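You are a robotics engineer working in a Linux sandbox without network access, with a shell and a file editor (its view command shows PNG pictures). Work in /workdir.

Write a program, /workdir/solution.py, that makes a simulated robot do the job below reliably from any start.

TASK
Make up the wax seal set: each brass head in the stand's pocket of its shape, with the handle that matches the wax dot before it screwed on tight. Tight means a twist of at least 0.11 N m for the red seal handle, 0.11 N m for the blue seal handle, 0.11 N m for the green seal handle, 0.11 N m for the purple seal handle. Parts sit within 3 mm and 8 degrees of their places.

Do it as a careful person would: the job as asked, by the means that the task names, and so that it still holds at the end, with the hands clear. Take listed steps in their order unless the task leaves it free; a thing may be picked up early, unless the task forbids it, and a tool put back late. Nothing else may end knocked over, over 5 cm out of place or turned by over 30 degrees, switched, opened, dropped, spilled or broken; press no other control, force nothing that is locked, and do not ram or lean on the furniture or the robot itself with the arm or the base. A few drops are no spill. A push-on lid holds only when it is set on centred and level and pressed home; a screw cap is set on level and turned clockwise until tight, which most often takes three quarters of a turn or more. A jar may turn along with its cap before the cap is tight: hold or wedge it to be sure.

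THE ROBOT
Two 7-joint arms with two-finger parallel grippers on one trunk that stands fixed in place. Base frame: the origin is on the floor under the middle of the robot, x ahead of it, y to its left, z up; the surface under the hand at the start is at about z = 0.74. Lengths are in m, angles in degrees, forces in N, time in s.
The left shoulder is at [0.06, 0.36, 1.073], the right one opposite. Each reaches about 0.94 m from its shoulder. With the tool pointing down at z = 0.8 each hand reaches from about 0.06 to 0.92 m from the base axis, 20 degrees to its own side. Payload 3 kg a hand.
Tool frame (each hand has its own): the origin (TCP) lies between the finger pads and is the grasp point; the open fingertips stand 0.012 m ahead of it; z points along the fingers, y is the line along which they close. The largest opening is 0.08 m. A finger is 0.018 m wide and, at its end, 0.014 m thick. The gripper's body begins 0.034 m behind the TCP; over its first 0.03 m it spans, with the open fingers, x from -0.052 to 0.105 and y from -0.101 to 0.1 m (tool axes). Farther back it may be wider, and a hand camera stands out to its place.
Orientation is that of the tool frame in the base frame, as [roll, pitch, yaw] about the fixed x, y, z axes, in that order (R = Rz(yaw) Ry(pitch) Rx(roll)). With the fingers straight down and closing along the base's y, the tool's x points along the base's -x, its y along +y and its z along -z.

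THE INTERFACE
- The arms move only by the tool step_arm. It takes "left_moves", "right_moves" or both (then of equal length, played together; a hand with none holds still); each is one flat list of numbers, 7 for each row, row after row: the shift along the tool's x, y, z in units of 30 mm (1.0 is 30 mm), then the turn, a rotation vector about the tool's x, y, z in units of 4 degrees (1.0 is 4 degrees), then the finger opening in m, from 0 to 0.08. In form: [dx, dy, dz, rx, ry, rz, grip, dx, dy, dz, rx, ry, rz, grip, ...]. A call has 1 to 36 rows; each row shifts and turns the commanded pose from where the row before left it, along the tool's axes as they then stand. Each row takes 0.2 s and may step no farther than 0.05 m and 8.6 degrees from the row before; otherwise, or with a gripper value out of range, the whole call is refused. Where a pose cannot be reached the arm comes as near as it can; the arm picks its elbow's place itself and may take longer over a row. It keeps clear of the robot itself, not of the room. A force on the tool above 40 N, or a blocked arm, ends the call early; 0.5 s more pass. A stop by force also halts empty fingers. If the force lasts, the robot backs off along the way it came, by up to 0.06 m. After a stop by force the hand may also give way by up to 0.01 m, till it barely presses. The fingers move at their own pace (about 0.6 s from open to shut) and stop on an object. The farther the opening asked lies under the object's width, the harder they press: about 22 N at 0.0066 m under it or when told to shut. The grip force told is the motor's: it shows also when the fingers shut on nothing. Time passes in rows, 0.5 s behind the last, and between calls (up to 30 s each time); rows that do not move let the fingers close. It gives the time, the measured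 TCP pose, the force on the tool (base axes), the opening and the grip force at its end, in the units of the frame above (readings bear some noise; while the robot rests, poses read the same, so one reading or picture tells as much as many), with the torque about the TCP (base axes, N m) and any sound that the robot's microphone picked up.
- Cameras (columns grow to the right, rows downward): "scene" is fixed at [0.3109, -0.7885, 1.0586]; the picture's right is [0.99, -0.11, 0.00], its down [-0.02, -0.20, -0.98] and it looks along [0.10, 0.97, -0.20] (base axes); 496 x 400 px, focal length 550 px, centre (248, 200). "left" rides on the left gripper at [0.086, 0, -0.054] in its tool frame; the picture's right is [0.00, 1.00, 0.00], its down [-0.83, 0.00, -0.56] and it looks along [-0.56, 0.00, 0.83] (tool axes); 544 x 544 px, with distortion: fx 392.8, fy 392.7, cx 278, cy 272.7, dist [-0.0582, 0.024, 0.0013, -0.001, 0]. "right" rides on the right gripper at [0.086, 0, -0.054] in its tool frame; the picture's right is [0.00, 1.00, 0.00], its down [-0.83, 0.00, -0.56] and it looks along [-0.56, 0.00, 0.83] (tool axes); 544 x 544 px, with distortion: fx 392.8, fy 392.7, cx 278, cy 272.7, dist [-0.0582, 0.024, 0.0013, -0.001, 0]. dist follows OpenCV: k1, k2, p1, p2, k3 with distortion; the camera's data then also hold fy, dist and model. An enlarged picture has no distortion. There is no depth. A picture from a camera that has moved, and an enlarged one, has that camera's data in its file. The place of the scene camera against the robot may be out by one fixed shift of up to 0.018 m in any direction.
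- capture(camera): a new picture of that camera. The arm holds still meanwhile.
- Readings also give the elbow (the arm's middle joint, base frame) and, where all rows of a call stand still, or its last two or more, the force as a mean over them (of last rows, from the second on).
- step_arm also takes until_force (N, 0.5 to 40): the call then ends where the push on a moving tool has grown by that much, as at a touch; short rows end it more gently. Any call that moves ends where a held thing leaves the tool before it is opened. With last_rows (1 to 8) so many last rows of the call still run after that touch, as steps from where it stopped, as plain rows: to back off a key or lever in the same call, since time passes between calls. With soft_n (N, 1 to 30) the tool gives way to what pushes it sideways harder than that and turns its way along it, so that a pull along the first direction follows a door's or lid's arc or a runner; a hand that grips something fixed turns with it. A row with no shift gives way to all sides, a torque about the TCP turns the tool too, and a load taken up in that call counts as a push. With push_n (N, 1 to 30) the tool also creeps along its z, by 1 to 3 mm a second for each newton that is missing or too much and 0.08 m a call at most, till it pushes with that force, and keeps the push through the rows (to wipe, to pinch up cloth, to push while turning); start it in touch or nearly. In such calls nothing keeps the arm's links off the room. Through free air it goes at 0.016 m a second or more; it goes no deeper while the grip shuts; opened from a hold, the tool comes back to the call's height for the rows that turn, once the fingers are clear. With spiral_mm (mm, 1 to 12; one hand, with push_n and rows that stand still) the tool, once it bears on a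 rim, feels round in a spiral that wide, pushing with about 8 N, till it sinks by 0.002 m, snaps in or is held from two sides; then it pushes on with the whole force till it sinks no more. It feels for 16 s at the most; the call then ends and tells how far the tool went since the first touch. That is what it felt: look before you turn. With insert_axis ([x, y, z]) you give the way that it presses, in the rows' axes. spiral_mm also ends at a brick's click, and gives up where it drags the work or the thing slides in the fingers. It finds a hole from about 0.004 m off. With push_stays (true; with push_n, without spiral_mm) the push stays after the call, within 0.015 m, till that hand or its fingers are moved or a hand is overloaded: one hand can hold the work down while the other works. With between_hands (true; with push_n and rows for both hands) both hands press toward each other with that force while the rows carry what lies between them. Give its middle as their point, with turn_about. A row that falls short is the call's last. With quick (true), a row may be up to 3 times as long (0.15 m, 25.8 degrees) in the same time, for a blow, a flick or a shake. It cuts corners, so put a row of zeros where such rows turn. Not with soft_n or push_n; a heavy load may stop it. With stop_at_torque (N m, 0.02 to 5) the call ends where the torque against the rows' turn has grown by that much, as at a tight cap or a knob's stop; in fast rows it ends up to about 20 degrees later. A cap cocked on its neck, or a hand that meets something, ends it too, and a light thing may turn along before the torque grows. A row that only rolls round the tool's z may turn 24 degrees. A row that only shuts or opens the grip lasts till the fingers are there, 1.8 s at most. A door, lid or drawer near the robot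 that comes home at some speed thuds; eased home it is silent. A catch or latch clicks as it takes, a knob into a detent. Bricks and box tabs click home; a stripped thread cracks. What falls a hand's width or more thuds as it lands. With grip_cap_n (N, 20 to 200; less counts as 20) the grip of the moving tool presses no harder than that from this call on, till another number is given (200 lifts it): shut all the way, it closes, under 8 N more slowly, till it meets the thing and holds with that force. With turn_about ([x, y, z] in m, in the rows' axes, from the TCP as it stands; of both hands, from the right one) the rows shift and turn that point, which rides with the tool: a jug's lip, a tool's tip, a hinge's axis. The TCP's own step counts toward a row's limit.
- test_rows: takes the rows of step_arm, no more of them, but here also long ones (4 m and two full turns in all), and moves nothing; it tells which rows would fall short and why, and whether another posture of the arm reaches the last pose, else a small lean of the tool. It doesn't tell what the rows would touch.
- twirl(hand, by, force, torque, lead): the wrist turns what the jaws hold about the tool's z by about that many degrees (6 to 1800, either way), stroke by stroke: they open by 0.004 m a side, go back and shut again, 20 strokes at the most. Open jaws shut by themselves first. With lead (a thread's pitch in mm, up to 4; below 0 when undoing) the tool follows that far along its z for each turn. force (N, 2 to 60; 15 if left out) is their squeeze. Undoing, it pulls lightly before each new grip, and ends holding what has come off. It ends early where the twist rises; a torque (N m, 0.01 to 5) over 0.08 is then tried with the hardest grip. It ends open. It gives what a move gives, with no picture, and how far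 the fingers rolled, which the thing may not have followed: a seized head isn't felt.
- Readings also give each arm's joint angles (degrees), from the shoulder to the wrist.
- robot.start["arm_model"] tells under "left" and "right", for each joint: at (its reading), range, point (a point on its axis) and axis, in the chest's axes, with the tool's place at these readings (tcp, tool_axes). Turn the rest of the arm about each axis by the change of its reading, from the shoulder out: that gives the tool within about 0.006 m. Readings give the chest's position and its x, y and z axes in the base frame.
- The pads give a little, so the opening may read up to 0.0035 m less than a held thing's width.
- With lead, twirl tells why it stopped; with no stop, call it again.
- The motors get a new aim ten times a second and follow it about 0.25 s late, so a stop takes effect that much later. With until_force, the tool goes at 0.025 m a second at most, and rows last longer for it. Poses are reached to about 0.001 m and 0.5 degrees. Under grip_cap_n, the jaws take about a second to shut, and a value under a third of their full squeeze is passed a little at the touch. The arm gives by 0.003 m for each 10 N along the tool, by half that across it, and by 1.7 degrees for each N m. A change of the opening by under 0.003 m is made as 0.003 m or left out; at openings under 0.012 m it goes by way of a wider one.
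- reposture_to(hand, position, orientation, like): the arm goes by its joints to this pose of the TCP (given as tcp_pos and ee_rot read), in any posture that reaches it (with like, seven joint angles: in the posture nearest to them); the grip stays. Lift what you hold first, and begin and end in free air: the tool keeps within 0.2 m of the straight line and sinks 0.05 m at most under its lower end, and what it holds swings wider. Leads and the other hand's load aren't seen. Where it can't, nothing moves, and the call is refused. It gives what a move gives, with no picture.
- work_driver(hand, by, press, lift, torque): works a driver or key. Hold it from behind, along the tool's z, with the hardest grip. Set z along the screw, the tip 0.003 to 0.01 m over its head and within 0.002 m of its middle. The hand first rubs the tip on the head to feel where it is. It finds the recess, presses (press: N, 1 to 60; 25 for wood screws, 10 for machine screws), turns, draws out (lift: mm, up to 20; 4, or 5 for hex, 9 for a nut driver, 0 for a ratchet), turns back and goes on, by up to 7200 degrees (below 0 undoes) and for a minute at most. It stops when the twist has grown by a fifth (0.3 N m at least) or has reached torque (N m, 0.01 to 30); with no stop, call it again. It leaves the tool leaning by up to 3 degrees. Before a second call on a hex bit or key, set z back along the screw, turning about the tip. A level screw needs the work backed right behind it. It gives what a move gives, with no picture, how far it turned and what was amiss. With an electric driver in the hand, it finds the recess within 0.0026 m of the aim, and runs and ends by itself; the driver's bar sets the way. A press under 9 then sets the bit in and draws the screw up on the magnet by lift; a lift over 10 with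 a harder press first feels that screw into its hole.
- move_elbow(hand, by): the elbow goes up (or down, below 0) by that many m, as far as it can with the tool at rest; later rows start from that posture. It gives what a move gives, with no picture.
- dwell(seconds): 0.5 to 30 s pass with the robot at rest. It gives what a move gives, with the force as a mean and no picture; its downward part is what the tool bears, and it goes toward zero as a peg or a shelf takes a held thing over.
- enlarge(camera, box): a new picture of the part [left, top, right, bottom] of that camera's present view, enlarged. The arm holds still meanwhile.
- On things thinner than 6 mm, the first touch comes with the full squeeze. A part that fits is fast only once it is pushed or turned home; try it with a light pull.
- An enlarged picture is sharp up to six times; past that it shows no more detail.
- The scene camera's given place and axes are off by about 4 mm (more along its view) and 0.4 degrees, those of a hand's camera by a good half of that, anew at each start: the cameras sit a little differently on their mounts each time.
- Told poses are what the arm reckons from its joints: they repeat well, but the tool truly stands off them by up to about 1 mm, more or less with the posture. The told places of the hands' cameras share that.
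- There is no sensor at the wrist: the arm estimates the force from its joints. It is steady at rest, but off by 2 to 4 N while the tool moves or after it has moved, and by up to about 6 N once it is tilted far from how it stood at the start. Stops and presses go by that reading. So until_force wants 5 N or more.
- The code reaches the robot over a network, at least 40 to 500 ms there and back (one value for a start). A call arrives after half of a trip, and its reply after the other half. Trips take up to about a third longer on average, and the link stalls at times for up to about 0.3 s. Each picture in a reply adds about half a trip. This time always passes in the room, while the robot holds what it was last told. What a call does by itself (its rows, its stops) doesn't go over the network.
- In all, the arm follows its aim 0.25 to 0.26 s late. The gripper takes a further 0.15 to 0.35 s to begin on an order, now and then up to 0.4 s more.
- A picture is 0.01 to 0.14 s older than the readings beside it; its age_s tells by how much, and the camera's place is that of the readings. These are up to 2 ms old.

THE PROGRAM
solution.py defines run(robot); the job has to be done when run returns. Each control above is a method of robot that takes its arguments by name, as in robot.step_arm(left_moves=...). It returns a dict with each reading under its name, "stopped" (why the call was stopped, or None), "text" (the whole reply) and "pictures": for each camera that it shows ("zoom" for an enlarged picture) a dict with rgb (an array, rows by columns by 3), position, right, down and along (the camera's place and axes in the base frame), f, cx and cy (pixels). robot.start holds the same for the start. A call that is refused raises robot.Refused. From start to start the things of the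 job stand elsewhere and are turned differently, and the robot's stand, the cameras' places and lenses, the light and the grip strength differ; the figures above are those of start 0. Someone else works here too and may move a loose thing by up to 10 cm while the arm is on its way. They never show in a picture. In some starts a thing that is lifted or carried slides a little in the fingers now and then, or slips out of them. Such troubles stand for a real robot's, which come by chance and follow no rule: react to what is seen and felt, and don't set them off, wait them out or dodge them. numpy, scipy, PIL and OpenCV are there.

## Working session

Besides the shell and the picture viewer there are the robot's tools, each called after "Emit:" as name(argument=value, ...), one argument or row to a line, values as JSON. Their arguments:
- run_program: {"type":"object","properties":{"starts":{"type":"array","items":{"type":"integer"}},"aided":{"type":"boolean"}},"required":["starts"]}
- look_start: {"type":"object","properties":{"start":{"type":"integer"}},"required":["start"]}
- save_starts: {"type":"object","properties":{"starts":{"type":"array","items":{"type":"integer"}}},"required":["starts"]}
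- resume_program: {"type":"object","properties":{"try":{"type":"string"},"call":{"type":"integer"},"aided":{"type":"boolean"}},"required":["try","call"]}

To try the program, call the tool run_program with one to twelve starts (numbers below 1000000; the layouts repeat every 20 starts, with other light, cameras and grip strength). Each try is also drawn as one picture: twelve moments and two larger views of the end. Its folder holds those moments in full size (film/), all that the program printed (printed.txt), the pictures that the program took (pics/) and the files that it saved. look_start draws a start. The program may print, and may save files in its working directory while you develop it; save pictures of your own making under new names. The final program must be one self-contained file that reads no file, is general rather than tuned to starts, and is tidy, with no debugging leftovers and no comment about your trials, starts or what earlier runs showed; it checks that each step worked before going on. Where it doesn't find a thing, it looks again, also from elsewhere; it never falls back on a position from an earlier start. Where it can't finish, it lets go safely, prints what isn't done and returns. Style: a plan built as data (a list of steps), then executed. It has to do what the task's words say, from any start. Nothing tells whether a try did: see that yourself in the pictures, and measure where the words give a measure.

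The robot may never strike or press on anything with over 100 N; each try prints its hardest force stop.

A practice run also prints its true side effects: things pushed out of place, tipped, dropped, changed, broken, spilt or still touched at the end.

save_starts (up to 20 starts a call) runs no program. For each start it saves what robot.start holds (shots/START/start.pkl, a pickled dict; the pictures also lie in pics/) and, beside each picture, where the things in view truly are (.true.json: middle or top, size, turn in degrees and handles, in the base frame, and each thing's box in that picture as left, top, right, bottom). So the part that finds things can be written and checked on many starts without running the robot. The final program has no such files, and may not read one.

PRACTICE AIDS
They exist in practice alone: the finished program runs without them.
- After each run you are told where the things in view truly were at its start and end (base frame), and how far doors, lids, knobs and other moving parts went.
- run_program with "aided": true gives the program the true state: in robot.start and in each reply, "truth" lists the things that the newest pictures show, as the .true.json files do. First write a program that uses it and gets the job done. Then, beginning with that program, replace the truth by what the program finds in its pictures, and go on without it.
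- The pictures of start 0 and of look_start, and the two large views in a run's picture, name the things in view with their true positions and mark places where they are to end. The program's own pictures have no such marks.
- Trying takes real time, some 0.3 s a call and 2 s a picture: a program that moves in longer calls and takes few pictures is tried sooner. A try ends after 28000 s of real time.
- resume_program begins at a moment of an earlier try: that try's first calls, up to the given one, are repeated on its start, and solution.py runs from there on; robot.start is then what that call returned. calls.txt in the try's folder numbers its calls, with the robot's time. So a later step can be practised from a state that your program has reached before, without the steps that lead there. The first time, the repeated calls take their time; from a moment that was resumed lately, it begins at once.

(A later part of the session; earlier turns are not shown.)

Emit:
run_program(
  starts=[52,53,54,55,56,57,58,59,60,65,71,1200],
)

```text
start 52: the program ran to its end; ended at 1254 s after 450 calls; force stops 0; side effects: none; picture: runs/026_start52/film.png
truly, at the start (base frame, m): wax seal stand middle [0.48, 0.049, 0.762], turned -86.0 degrees; square seal head middle [0.576, 0.144, 0.764], turned 127.0 degrees; heart seal head middle [0.429, 0.202, 0.764], turned -174.0 degrees; hexagon seal head middle [0.587, 0.085, 0.764], turned -175.0 degrees; oval seal head middle [0.533, 0.385, 0.764], turned 8.0 degrees; red seal handle middle [0.547, -0.15, 0.8], turned -176.0 degrees; blue seal handle middle [0.488, -0.219, 0.8], turned -176.0 degrees; green seal handle middle [0.551, -0.214, 0.8], turned -176.0 degrees; purple seal handle middle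 [0.483, -0.155, 0.8], turned -176.0 degrees; rubber stamp middle [0.71, -0.128, 0.753], turned -80.0 degrees; handle peg holder middle [0.517, -0.184, 0.76], turned -86.0 degrees; rubber stamp middle [0.765, -0.055, 0.753], turned -86.0 degrees; envelope middle [0.739, -0.277, 0.741], turned -85.0 degrees; beige project mat middle [0.5, 0.05, 0.744], turned -86.0 degrees; card scrap middle [0.673, 0.31, 0.741], turned -167.0 degrees; ink cube middle [0.782, 0.337, 0.755], turned -97.0 degrees
truly, at the end (base frame, m): wax seal stand middle [0.48, 0.049, 0.762], turned -86.0 degrees; square seal head middle [0.485, 0.132, 0.783], turned -176.0 degrees; heart seal head middle [0.488, 0.077, 0.783], turned -86.0 degrees; hexagon seal head middle [0.493, 0.022, 0.783], turned -148.0 degrees; oval seal head middle [0.497, -0.033, 0.783], turned -86.0 degrees; red seal handle middle [0.485, 0.132, 0.829], turned -119.0 degrees; blue seal handle middle [0.489, 0.077, 0.829], turned 165.0 degrees; green seal handle middle [0.493, 0.022, 0.829], turned 172.0 degrees; purple seal handle middle [0.497, -0.033, 0.829], turned 160.0 degrees; card blank middle [0.683, 0.631, 0.741], turned -85.0 degrees; card base middle [0.77, -0.626, 0.741], turned -84.0 degrees; card blank middle [0.693, 0.472, 0.741], turned -88.0 degrees; powdered card middle [0.76, -0.456, 0.741], turned -89.0 degrees
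Setback: the square head is not where it was.
The seal set is made up.
t 1253.5 calls 451

start 53: the program ran to its end; ended at 1276 s after 482 calls; force stops 0; side effects: none; picture: runs/026_start53/film.png
truly, at the start (base frame, m): wax seal stand middle [0.613, 0.06, 0.762], turned 15.0 degrees; square seal head middle [0.573, 0.353, 0.764], turned 153.0 degrees; heart seal head middle [0.607, 0.406, 0.764], turned 47.0 degrees; hexagon seal head middle [0.534, 0.41, 0.764], turned -120.0 degrees; oval seal head middle [0.709, 0.394, 0.764], turned 15.0 degrees; red seal handle middle [0.644, -0.138, 0.8], turned -179.0 degrees; blue seal handle middle [0.581, -0.204, 0.8], turned -179.0 degrees; green seal handle middle [0.645, -0.202, 0.8], turned -179.0 degrees; purple seal handle middle [0.58, -0.14, 0.8], turned -179.0 degrees; handle peg holder middle [0.612, -0.171, 0.76], turned -89.0 degrees; card scrap middle [0.783, 0.328, 0.741], turned -169.0 degrees; rubber stamp middle [0.803, -0.112, 0.753], turned -82.0 degrees; beige project mat middle [0.607, 0.064, 0.744], turned -89.0 degrees; card blank middle [0.81, 0.489, 0.741], turned -90.0 degrees; envelope middle [0.826, -0.261, 0.741], turned -87.0 degrees; rubber stamp middle [0.862, -0.04, 0.753], turned -89.0 degrees
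truly, at the end (base frame, m): wax seal stand middle [0.613, 0.06, 0.762], turned 15.0 degrees; square seal head middle [0.53, 0.049, 0.783], turned 106.0 degrees; heart seal head middle [0.584, 0.063, 0.783], turned 14.0 degrees; hexagon seal head middle [0.636, 0.078, 0.783], turned -166.0 degrees; oval seal head middle [0.689, 0.092, 0.783], turned 13.0 degrees; red seal handle middle [0.53, 0.049, 0.829], turned -176.0 degrees; blue seal handle middle [0.583, 0.064, 0.829], turned -179.0 degrees; green seal handle middle [0.636, 0.078, 0.829], turned 180.0 degrees; purple seal handle middle [0.689, 0.092, 0.829], turned 177.0 degrees; card blank middle [0.806, 0.649, 0.741], turned -87.0 degrees; card base middle [0.844, -0.611, 0.741], turned -86.0 degrees; card blank middle [0.81, 0.489, 0.741], turned -90.0 degrees
Setback: the left hand stopped (out of reach).
Setback: the left hand stopped (out of reach).
The seal set is made up.
t 1275.5 calls 483

start 54: the program ran to its end; ended at 1273 s after 467 calls; force stops 0; side effects: none; picture: runs/026_start54/film.png
truly, at the start (base frame, m): wax seal stand middle [0.448, -0.031, 0.762], turned -93.0 degrees; square seal head middle [0.583, 0.163, 0.764], turned 6.0 degrees; heart seal head middle [0.393, 0.123, 0.764], turned 104.0 degrees; hexagon seal head middle [0.453, 0.15, 0.764], turned -104.0 degrees; oval seal head middle [0.564, 0.053, 0.764], turned 10.0 degrees; red seal handle middle [0.488, -0.237, 0.8], turned 177.0 degrees; blue seal handle middle [0.42, -0.297, 0.8], turned 177.0 degrees; green seal handle middle [0.484, -0.301, 0.8], turned 177.0 degrees; purple seal handle middle [0.424, -0.233, 0.8], turned 177.0 degrees; card scrap middle [0.658, 0.184, 0.741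], turned -173.0 degrees; ink cube middle [0.769, 0.198, 0.755], turned -103.0 degrees; handle peg holder middle [0.454, -0.267, 0.76], turned -93.0 degrees; card blank middle [0.696, 0.342, 0.741], turned -95.0 degrees; card blank middle [0.687, -0.018, 0.741], turned -89.0 degrees; rubber stamp middle [0.644, -0.256, 0.753], turned -87.0 degrees; beige project mat middle [0.468, -0.032, 0.744], turned -93.0 degrees
truly, at the end (base frame, m): wax seal stand middle [0.448, -0.031, 0.762], turned -93.0 degrees; square seal head middle [0.464, 0.05, 0.783], turned -5.0 degrees; heart seal head middle [0.46, -0.004, 0.783], turned -94.0 degrees; hexagon seal head middle [0.458, -0.06, 0.783], turned -98.0 degrees; oval seal head middle [0.454, -0.114, 0.783], turned 87.0 degrees; red seal handle middle [0.464, 0.05, 0.829], turned 169.0 degrees; blue seal handle middle [0.461, -0.004, 0.829], turned 158.0 degrees; green seal handle middle [0.458, -0.06, 0.829], turned 167.0 degrees; purple seal handle middle [0.454, -0.114, 0.829], turned 138.0 degrees; powdered card middle [0.656, -0.587, 0.741], turned -95.0 degrees; card base middle [0.646, -0.757, 0.741], turned -90.0 degrees; card blank middle [0.705, 0.502, 0.741], turned -91.0 degrees; paste pot middle [0.777, -0.754, 0.751], turned -93.0 degrees; envelope middle [0.655, -0.407, 0.741], turned -91.0 degrees; heat gun power switch middle [0.9, -0.631, 0.799], turned to -0.0 degrees (shut 0.0, open 40.0)
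truly, parts that move: heat gun power switch turns from 0 (shut) to 40 (open) degrees: -0 at the start, -0 to -0 on the way, -0 at the end
Setback: the left hand stopped (the held thing left the tool).
Setback: the right hand stopped (the held thing left the tool).
The seal set is made up.
t 1272.5 calls 468

start 55: the program ran to its end; ended at 1269 s after 447 calls; force stops 0; side effects: none; picture: runs/026_start55/film.png
truly, at the start (base frame, m): wax seal stand middle [0.629, 0.154, 0.762], turned -173.0 degrees; square seal head middle [0.569, 0.4, 0.764], turned -126.0 degrees; heart seal head middle [0.653, 0.339, 0.758], turned 45.0 degrees; hexagon seal head middle [0.639, 0.063, 0.764], turned 38.0 degrees; oval seal head middle [0.454, 0.274, 0.764], turned -171.0 degrees; red seal handle middle [0.592, -0.111, 0.8], turned -174.0 degrees; blue seal handle middle [0.534, -0.181, 0.8], turned -174.0 degrees; green seal handle middle [0.598, -0.175, 0.8], turned -174.0 degrees; purple seal handle middle [0.528, -0.117, 0.8], turned -174.0 degrees; handle peg holder middle [0.563, -0.146, 0.76], turned -84.0 degrees; beige project mat middle [0.54, 0.088, 0.744], turned -84.0 degrees; card scrap middle [0.709, 0.315, 0.741], turned -166.0 degrees; rubber stamp middle [0.752, -0.123, 0.753], turned -79.0 degrees; card blank middle [0.755, 0.169, 0.741], turned -81.0 degrees; card blank middle [0.727, 0.477, 0.741], turned -87.0 degrees; ink cube middle [0.817, 0.343, 0.755], turned -96.0 degrees
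truly, at the end (base frame, m): wax seal stand middle [0.629, 0.153, 0.762], turned -174.0 degrees; square seal head middle [0.712, 0.151, 0.783], turned -174.0 degrees; heart seal head middle [0.657, 0.146, 0.783], turned -174.0 degrees; hexagon seal head middle [0.602, 0.139, 0.783], turned 5.0 degrees; oval seal head middle [0.548, 0.133, 0.783], turned -176.0 degrees; red seal handle middle [0.712, 0.151, 0.829], turned -179.0 degrees; blue seal handle middle [0.657, 0.146, 0.829], turned -166.0 degrees; green seal handle middle [0.602, 0.139, 0.829], turned -176.0 degrees; purple seal handle middle [0.548, 0.133, 0.829], turned -174.0 degrees; card blank middle [0.715, 0.636, 0.741], turned -84.0 degrees; card scrap middle [0.712, 0.806, 0.741], turned -76.0 degrees; card blank middle [0.727, 0.477, 0.741], turned -87.0 degrees; card base middle [0.82, -0.619, 0.741], turned -83.0 degrees; card scrap middle [0.705, 0.896, 0.741], turned -106.0 degrees; die press die lid middle [0.839, 0.853, 0.8], turned to -0.7 degrees (shut 0.0, open 115.0); die press cutting plate middle [0.839, 0.856, 0.791], slid to 0.0 (shut 0.0, open 0.28)
truly, parts that move: die press die lid turns from 0 (shut) to 115 (open) degrees: -0.7 at the start, -0.7 to -0.7 on the way, -0.7 at the end; die press cutting plate slides from 0 (shut) to 280 (open) mm: 0 at the start, 0 to 0 on the way, 0 at the end
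The seal set is made up.
t 1268.8 calls 448

start 56: the program ran to its end; ended at 1258 s after 440 calls; force stops 0; side effects: none; picture: runs/026_start56/film.png
truly, at the start (base frame, m): wax seal stand middle [0.533, -0.006, 0.762], turned 62.0 degrees; square seal head middle [0.606, 0.255, 0.764], turned 1.0 degrees; heart seal head middle [0.391, 0.14, 0.764], turned -145.0 degrees; hexagon seal head middle [0.489, 0.323, 0.764], turned -71.0 degrees; oval seal head middle [0.417, 0.204, 0.764], turned -71.0 degrees; red seal handle middle [0.547, -0.214, 0.8], turned -178.0 degrees; blue seal handle middle [0.486, -0.28, 0.8], turned -178.0 degrees; green seal handle middle [0.55, -0.278, 0.8], turned -178.0 degrees; purple seal handle middle [0.483, -0.216, 0.8], turned -178.0 degrees; handle peg holder middle [0.517, -0.247, 0.76], turned -88.0 degrees; card scrap middle [0.671, 0.313, 0.741], turned -168.0 degrees; envelope middle [0.72, -0.275, 0.741], turned -86.0 degrees; rubber stamp middle [0.695, -0.126, 0.753], turned -82.0 degrees; card blank middle [0.718, 0.115, 0.741], turned -84.0 degrees; ink cube middle [0.78, 0.337, 0.755], turned -98.0 degrees; beige project mat middle [0.508, -0.012, 0.744], turned -88.0 degrees
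truly, at the end (base frame, m): wax seal stand middle [0.533, -0.006, 0.762], turned 62.0 degrees; square seal head middle [0.484, -0.074, 0.783], turned -27.0 degrees; heart seal head middle [0.511, -0.026, 0.783], turned 63.0 degrees; hexagon seal head middle [0.536, 0.023, 0.783], turned -61.0 degrees; oval seal head middle [0.562, 0.071, 0.783], turned -121.0 degrees; red seal handle middle [0.484, -0.074, 0.829], turned -127.0 degrees; blue seal handle middle [0.51, -0.026, 0.829], turned -114.0 degrees; green seal handle middle [0.536, 0.023, 0.829], turned -120.0 degrees; purple seal handle middle [0.562, 0.071, 0.829], turned -136.0 degrees; card blank middle [0.691, 0.634, 0.741], turned -86.0 degrees; card base middle [0.742, -0.625, 0.741], turned -85.0 degrees; card scrap middle [0.695, 0.804, 0.741], turned -78.0 degrees; card blank middle [0.696, 0.474, 0.741], turned -90.0 degrees; powdered card middle [0.736, -0.455, 0.741], turned -90.0 degrees; die press die lid middle [0.824, 0.845, 0.8], turned to -0.7 degrees (shut 0.0, open 115.0); card scrap middle [0.692, 0.894, 0.741], turned -108.0 degrees
truly, parts that move: die press die lid turns from 0 (shut) to 115 (open) degrees: -0.7 at the start, -0.7 to -0.7 on the way, -0.7 at the end; stamp platform lid turns from 0 (shut) to 168 (open) degrees: -0.8 at the start, -0.8 to -0.8 on the way, -0.8 at the end
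The seal set is made up.
t 1258.0 calls 441

start 57: the program ran to its end; ended at 1228 s after 477 calls; force stops 0; side effects: none; picture: runs/026_start57/film.png
truly, at the start (base frame, m): wax seal stand middle [0.541, 0.006, 0.762], turned 74.0 degrees; square seal head middle [0.491, 0.332, 0.764], turned -10.0 degrees; heart seal head middle [0.71, 0.117, 0.761], turned -125.0 degrees; hexagon seal head middle [0.601, 0.344, 0.764], turned 170.0 degrees; oval seal head middle [0.61, 0.227, 0.764], turned -21.0 degrees; red seal handle middle [0.591, -0.211, 0.8], turned 176.0 degrees; blue seal handle middle [0.523, -0.27, 0.8], turned 176.0 degrees; green seal handle middle [0.587, -0.275, 0.8], turned 176.0 degrees; purple seal handle middle [0.527, -0.206, 0.8], turned 176.0 degrees; handle peg holder middle [0.557, -0.24, 0.76], turned -94.0 degrees; card scrap middle [0.773, 0.241, 0.741], turned -174.0 degrees; rubber stamp middle [0.753, -0.199, 0.753], turned -88.0 degrees; beige project mat middle [0.574, -0.006, 0.744], turned -94.0 degrees; envelope middle [0.762, -0.35, 0.741], turned -92.0 degrees; card blank middle [0.799, 0.038, 0.741], turned -90.0 degrees; ink cube middle [0.885, 0.253, 0.755], turned -104.0 degrees
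truly, at the end (base frame, m): wax seal stand middle [0.542, 0.006, 0.762], turned 73.0 degrees; square seal head middle [0.508, -0.07, 0.783], turned -16.0 degrees; heart seal head middle [0.524, -0.018, 0.783], turned 73.0 degrees; hexagon seal head middle [0.539, 0.036, 0.783], turned -169.0 degrees; oval seal head middle [0.555, 0.088, 0.783], turned 72.0 degrees; red seal handle middle [0.508, -0.07, 0.829], turned -127.0 degrees; blue seal handle middle [0.523, -0.017, 0.829], turned -109.0 degrees; green seal handle middle [0.539, 0.036, 0.829], turned -123.0 degrees; purple seal handle middle [0.555, 0.088, 0.829], turned -126.0 degrees; card base middle [0.747, -0.7, 0.741], turned -91.0 degrees; powdered card middle [0.759, -0.53, 0.741], turned -96.0 degrees; card blank middle [0.826, 0.558, 0.741], turned -92.0 degrees; card scrap middle [0.848, 0.727, 0.741], turned -84.0 degrees; paste pot middle [0.878, -0.699, 0.751], turned -94.0 degrees
truly, parts that move: dies drawer slides from 0 (shut) to 304 (open) mm: 0 at the start, 0 to 0 on the way, 0 at the end
Setback: the left hand stopped (the held thing left the tool).
The seal set is made up.
t 1227.9 calls 478

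start 58: the program ran to its end; ended at 1274 s after 442 calls; force stops 0; side effects: none; picture: runs/026_start58/film.png
truly, at the start (base frame, m): wax seal stand middle [0.626, 0.01, 0.762], turned 0.0 degrees; square seal head middle [0.635, 0.414, 0.764], turned 54.0 degrees; heart seal head middle [0.523, 0.142, 0.764], turned 16.0 degrees; hexagon seal head middle [0.691, 0.247, 0.764], turned 127.0 degrees; oval seal head middle [0.499, 0.38, 0.764], turned -61.0 degrees; red seal handle middle [0.603, -0.154, 0.8], turned 176.0 degrees; blue seal handle middle [0.536, -0.213, 0.8], turned 176.0 degrees; green seal handle middle [0.599, -0.217, 0.8], turned 176.0 degrees; purple seal handle middle [0.54, -0.15, 0.8], turned 176.0 degrees; handle peg holder middle [0.569, -0.183, 0.76], turned -94.0 degrees; rubber stamp middle [0.774, -0.124, 0.753], turned -88.0 degrees; envelope middle [0.783, -0.275, 0.741], turned -92.0 degrees; beige project mat middle [0.584, 0.051, 0.744], turned -94.0 degrees; rubber stamp middle [0.838, -0.058, 0.753], turned -94.0 degrees; powdered card middle [0.781, -0.455, 0.741], turned -96.0 degrees; card scrap middle [0.794, 0.316, 0.741], turned -174.0 degrees
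truly, at the end (base frame, m): wax seal stand middle [0.625, 0.01, 0.762], turned -1.0 degrees; square seal head middle [0.543, 0.022, 0.783], turned 1.0 degrees; heart seal head middle [0.598, 0.021, 0.783], turned -2.0 degrees; hexagon seal head middle [0.653, 0.021, 0.783], turned 115.0 degrees; oval seal head middle [0.707, 0.02, 0.783], turned 178.0 degrees; red seal handle middle [0.543, 0.022, 0.829], turned -170.0 degrees; blue seal handle middle [0.598, 0.022, 0.829], turned 175.0 degrees; green seal handle middle [0.653, 0.021, 0.829], turned 172.0 degrees; purple seal handle middle [0.707, 0.02, 0.829], turned 174.0 degrees; card base middle [0.769, -0.625, 0.741], turned -91.0 degrees; card blank middle [0.846, 0.633, 0.741], turned -92.0 degrees; powdered card middle [0.781, -0.455, 0.741], turned -96.0 degrees
The seal set is made up.
t 1274.3 calls 443

start 59: the program ran to its end; ended at 1572 s after 546 calls; force stops 0; side effects: none; picture: runs/026_start59/film.png
truly, at the start (base frame, m): wax seal stand middle [0.537, 0.094, 0.762], turned 16.0 degrees; square seal head middle [0.42, 0.489, 0.764], turned -155.0 degrees; heart seal head middle [0.572, 0.198, 0.764], turned 49.0 degrees; hexagon seal head middle [0.473, 0.344, 0.764], turned -20.0 degrees; oval seal head middle [0.371, 0.257, 0.764], turned 93.0 degrees; red seal handle middle [0.536, -0.041, 0.8], turned -176.0 degrees; blue seal handle middle [0.476, -0.109, 0.8], turned -176.0 degrees; green seal handle middle [0.54, -0.105, 0.8], turned -176.0 degrees; purple seal handle middle [0.472, -0.045, 0.8], turned -176.0 degrees; envelope middle [0.725, -0.194, 0.741], turned -85.0 degrees; handle peg holder middle [0.506, -0.075, 0.76], turned -86.0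 degrees; beige project mat middle [0.49, 0.159, 0.744], turned -86.0 degrees; rubber stamp middle [0.697, -0.046, 0.753], turned -80.0 degrees; card scrap middle [0.661, 0.393, 0.741], turned -167.0 degrees; powdered card middle [0.746, -0.374, 0.741], turned -89.0 degrees; rubber stamp middle [0.752, 0.027, 0.753], turned -87.0 degrees
truly, at the end (base frame, m): wax seal stand middle [0.537, 0.094, 0.762], turned 16.0 degrees; square seal head middle [0.455, 0.082, 0.783], turned -162.0 degrees; heart seal head middle [0.508, 0.097, 0.783], turned 14.0 degrees; hexagon seal head middle [0.56, 0.113, 0.783], turned -47.0 degrees; oval seal head middle [0.613, 0.127, 0.783], turned 15.0 degrees; red seal handle middle [0.455, 0.082, 0.829], turned -178.0 degrees; blue seal handle middle [0.508, 0.097, 0.829], turned -175.0 degrees; green seal handle middle [0.56, 0.113, 0.829], turned -177.0 degrees; purple seal handle middle [0.613, 0.127, 0.829], turned -179.0 degrees; card blank middle [0.673, 0.714, 0.741], turned -85.0 degrees; card blank middle [0.682, 0.554, 0.741], turned -88.0 degrees; card base middle [0.755, -0.543, 0.741], turned -84.0 degrees; card scrap middle [0.673, 0.884, 0.741], turned -77.0 degrees; card scrap middle [0.661, 0.393, 0.741], turned -167.0 degrees; card blank middle [0.839, 0.603, 0.741], turned -88.0 degrees; ink cube middle [0.77, 0.419, 0.755], turned -97.0 degrees
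truly, parts that move: heat gun power switch turns from 0 (shut) to 40 (open) degrees: -0 at the start, -0 to -0 on the way, -0 at the end; stamp platform lid turns from 0 (shut) to 168 (open) degrees: -0.8 at the start, -0.8 to -0.8 on the way, -0.8 at the end
Setback: the heart head is not where it was.
Setback: the left hand stopped (out of reach).
Setback: the left hand stopped (out of reach).
Setback: the left hand stopped (out of reach).
Setback: the left hand stopped (out of reach).
The seal set is made up.
t 1571.4 calls 547

start 60: the program ran to its end; ended at 1315 s after 486 calls; force stops 0; side effects: none; picture: runs/026_start60/film.png
truly, at the start (base frame, m): wax seal stand middle [0.478, -0.016, 0.762], turned -102.0 degrees; square seal head middle [0.683, 0.167, 0.751], turned 61.0 degrees; heart seal head middle [0.451, 0.262, 0.764], turned -81.0 degrees; hexagon seal head middle [0.67, 0.046, 0.753], turned 81.0 degrees; oval seal head middle [0.615, 0.242, 0.764], turned 159.0 degrees; red seal handle middle [0.529, -0.243, 0.8], turned 174.0 degrees; blue seal handle middle [0.459, -0.301, 0.8], turned 174.0 degrees; green seal handle middle [0.523, -0.307, 0.8], turned 174.0 degrees; purple seal handle middle [0.466, -0.237, 0.8], turned 174.0 degrees; handle peg holder middle [0.494, -0.272, 0.76], turned -96.0 degrees; rubber stamp middle [0.691, -0.197, 0.753], turned -89.0 degrees; card scrap middle [0.724, 0.242, 0.741], turned -176.0 degrees; beige project mat middle [0.518, -0.038, 0.744], turned -96.0 degrees; rubber stamp middle [0.758, -0.133, 0.753], turned -95.0 degrees; envelope middle [0.697, -0.348, 0.741], turned -94.0 degrees; ink cube middle [0.835, 0.251, 0.755], turned -106.0 degrees
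truly, at the end (base frame, m): wax seal stand middle [0.478, -0.016, 0.762], turned -102.0 degrees; square seal head middle [0.506, 0.062, 0.783], turned 76.0 degrees; heart seal head middle [0.494, 0.009, 0.783], turned -101.0 degrees; hexagon seal head middle [0.483, -0.045, 0.783], turned -103.0 degrees; oval seal head middle [0.472, -0.1, 0.783], turned 75.0 degrees; red seal handle middle [0.506, 0.062, 0.829], turned -126.0 degrees; blue seal handle middle [0.494, 0.009, 0.829], turned 165.0 degrees; green seal handle middle [0.483, -0.045, 0.829], turned 152.0 degrees; purple seal handle middle [0.472, -0.1, 0.829], turned 158.0 degrees; card base middle [0.673, -0.698, 0.741], turned -93.0 degrees; powdered card middle [0.689, -0.529, 0.741], turned -98.0 degrees; paste pot middle [0.803, -0.7, 0.751], turned -96.0 degrees; card blank middle [0.784, 0.557, 0.741], turned -94.0 degrees
The seal set is made up.
t 1315.0 calls 487

start 65: the program ran to its end; ended at 1253 s after 465 calls; force stops 0; side effects: none; picture: runs/026_start65/film.png
truly, at the start (base frame, m): wax seal stand middle [0.427, -0.048, 0.762], turned -93.0 degrees; square seal head middle [0.445, 0.234, 0.764], turned -162.0 degrees; heart seal head middle [0.513, -0.046, 0.764], turned -94.0 degrees; hexagon seal head middle [0.585, 0.056, 0.759], turned -29.0 degrees; oval seal head middle [0.347, -0.056, 0.764], turned 44.0 degrees; red seal handle middle [0.467, -0.253, 0.8], turned 177.0 degrees; blue seal handle middle [0.4, -0.313, 0.8], turned 177.0 degrees; green seal handle middle [0.464, -0.317, 0.8], turned 177.0 degrees; purple seal handle middle [0.403, -0.249, 0.8], turned 177.0 degrees; beige project mat middle [0.447, -0.049, 0.744], turned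 -93.0 degrees; handle peg holder middle [0.433, -0.283, 0.76], turned -93.0 degrees; card blank middle [0.672, -0.001, 0.741], turned -90.0 degrees; card scrap middle [0.644, 0.2, 0.741], turned -173.0 degrees; envelope middle [0.64, -0.39, 0.741], turned -91.0 degrees; rubber stamp middle [0.628, -0.239, 0.753], turned -87.0 degrees; ink cube middle [0.755, 0.214, 0.755], turned -103.0 degrees
truly, at the end (base frame, m): wax seal stand middle [0.427, -0.047, 0.762], turned -93.0 degrees; square seal head middle [0.442, 0.034, 0.783], turned -94.0 degrees; heart seal head middle [0.438, -0.021, 0.783], turned -94.0 degrees; hexagon seal head middle [0.436, -0.076, 0.783], turned -98.0 degrees; oval seal head middle [0.433, -0.131, 0.783], turned 85.0 degrees; red seal handle middle [0.442, 0.034, 0.829], turned 169.0 degrees; blue seal handle middle [0.439, -0.021, 0.829], turned 161.0 degrees; green seal handle middle [0.436, -0.076, 0.829], turned 166.0 degrees; purple seal handle middle [0.433, -0.131, 0.829], turned 137.0 degrees; powdered card middle [0.639, -0.571, 0.741], turned -95.0 degrees; card base middle [0.63, -0.74, 0.741], turned -90.0 degrees; paste pot middle [0.76, -0.738, 0.751], turned -93.0 degrees; envelope middle [0.64, -0.39, 0.741], turned -91.0 degrees; heat gun power switch middle [0.884, -0.615, 0.799], turned to -0.0 degrees (shut 0.0, open 40.0); card blank middle [0.683, 0.358, 0.741], turned -95.0 degrees
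truly, parts that move: heat gun power switch turns from 0 (shut) to 40 (open) degrees: -0 at the start, -0 to -0 on the way, -0 at the end
The seal set is made up.
t 1252.6 calls 466

start 71: the program ran to its end; ended at 1332 s after 518 calls; force stops 0; side effects: none; picture: runs/026_start71/film.png
truly, at the start (base frame, m): wax seal stand middle [0.684, 0.237, 0.762], turned -170.0 degrees; square seal head middle [0.781, 0.37, 0.758], turned -36.0 degrees; heart seal head middle [0.529, 0.043, 0.764], turned 157.0 degrees; hexagon seal head middle [0.765, 0.112, 0.759], turned -1.0 degrees; oval seal head middle [0.527, -0.017, 0.764], turned -106.0 degrees; red seal handle middle [0.655, -0.126, 0.8], turned 177.0 degrees; blue seal handle middle [0.588, -0.187, 0.8], turned 177.0 degrees; green seal handle middle [0.652, -0.19, 0.8], turned 177.0 degrees; purple seal handle middle [0.591, -0.123, 0.8], turned 177.0 degrees; handle peg holder middle [0.622, -0.157, 0.76], turned -93.0 degrees; card scrap middle [0.838, 0.332, 0.741], turned -173.0 degrees; rubber stamp middle [0.826, -0.108, 0.753], turned -87.0 degrees; beige project mat middle [0.633, 0.078, 0.744], turned -93.0 degrees; envelope middle [0.839, -0.259, 0.741], turned -91.0 degrees; card blank middle [0.868, 0.13, 0.741], turned -89.0 degrees; rubber stamp middle [0.89, -0.041, 0.753], turned -93.0 degrees
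truly, at the end (base frame, m): wax seal stand middle [0.683, 0.236, 0.762], turned -170.0 degrees; square seal head middle [0.767, 0.241, 0.783], turned -79.0 degrees; heart seal head middle [0.712, 0.231, 0.783], turned -169.0 degrees; hexagon seal head middle [0.658, 0.221, 0.783], turned -51.0 degrees; red seal handle middle [0.767, 0.241, 0.829], turned 176.0 degrees; blue seal handle middle [0.712, 0.23, 0.829], turned -177.0 degrees; green seal handle middle [0.658, 0.221, 0.829], turned -168.0 degrees; purple seal handle middle [0.604, 0.21, 0.829], turned 171.0 degrees; card base middle [0.832, -0.609, 0.741], turned -90.0 degrees
The seal set is made up.
t 1332.4 calls 519

start 1200: the program ran to its end; ended at 1385 s after 507 calls; force stops 0; side effects: none; picture: runs/026_start1200/film.png
truly, at the start (base frame, m): wax seal stand middle [0.478, -0.016, 0.762], turned -102.0 degrees; square seal head middle [0.683, 0.167, 0.751], turned 61.0 degrees; heart seal head middle [0.451, 0.262, 0.764], turned -81.0 degrees; hexagon seal head middle [0.67, 0.046, 0.753], turned 81.0 degrees; oval seal head middle [0.615, 0.242, 0.764], turned 159.0 degrees; red seal handle middle [0.529, -0.243, 0.8], turned 174.0 degrees; blue seal handle middle [0.459, -0.301, 0.8], turned 174.0 degrees; green seal handle middle [0.523, -0.307, 0.8], turned 174.0 degrees; purple seal handle middle [0.466, -0.237, 0.8], turned 174.0 degrees; handle peg holder middle [0.494, -0.272, 0.76], turned -96.0 degrees; rubber stamp middle [0.691, -0.197, 0.753], turned -89.0 degrees; beige project mat middle [0.518, -0.038, 0.744], turned -96.0 degrees; rubber stamp middle [0.758, -0.133, 0.753], turned -95.0 degrees; envelope middle [0.697, -0.348, 0.741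], turned -94.0 degrees; card scrap middle [0.724, 0.242, 0.741], turned -176.0 degrees; card blank middle [0.744, 0.039, 0.741], turned -92.0 degrees
truly, at the end (base frame, m): wax seal stand middle [0.478, -0.016, 0.762], turned -102.0 degrees; square seal head middle [0.506, 0.063, 0.783], turned 78.0 degrees; heart seal head middle [0.494, 0.009, 0.783], turned -102.0 degrees; hexagon seal head middle [0.483, -0.046, 0.783], turned -162.0 degrees; oval seal head middle [0.472, -0.099, 0.783], turned 77.0 degrees; red seal handle middle [0.506, 0.063, 0.829], turned -121.0 degrees; blue seal handle middle [0.495, 0.008, 0.829], turned 158.0 degrees; green seal handle middle [0.483, -0.046, 0.829], turned 169.0 degrees; purple seal handle middle [0.472, -0.099, 0.829], turned 146.0 degrees; card base middle [0.673, -0.698, 0.741], turned -93.0 degrees; powdered card middle [0.689, -0.529, 0.741], turned -98.0 degrees; paste pot middle [0.803, -0.7, 0.751], turned -96.0 degrees; card blank middle [0.784, 0.557, 0.741], turned -94.0 degrees
Setback: the left hand stopped (the held thing left the tool).
The seal set is made up.
t 1384.6 calls 508
```

```bash
cd /workdir; ls; ls runs | tail -30; wc -l src/*.py
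```

```text
dev
pics
runs
shots
show.py
solution.py
src
start0
v
021_start46
021_start47
021_start48
021_start49
021_start50
021_start51
025_start1040
025_start11
025_start1200
025_start1280
025_start1300
025_start1320
025_start1460
025_start1760
025_start1940
025_start1980
025_start2120
025_start51
026_start1200
026_start52
026_start53
026_start54
026_start55
026_start56
026_start57
026_start58
026_start59
026_start60
026_start65
026_start71
  112 src/a_geometry.py
  224 src/b_things.py
  203 src/c_arm.py
  308 src/d_vision.py
  260 src/e_bench.py
  318 src/f_moves.py
   72 src/g_job.py
 1497 total
```

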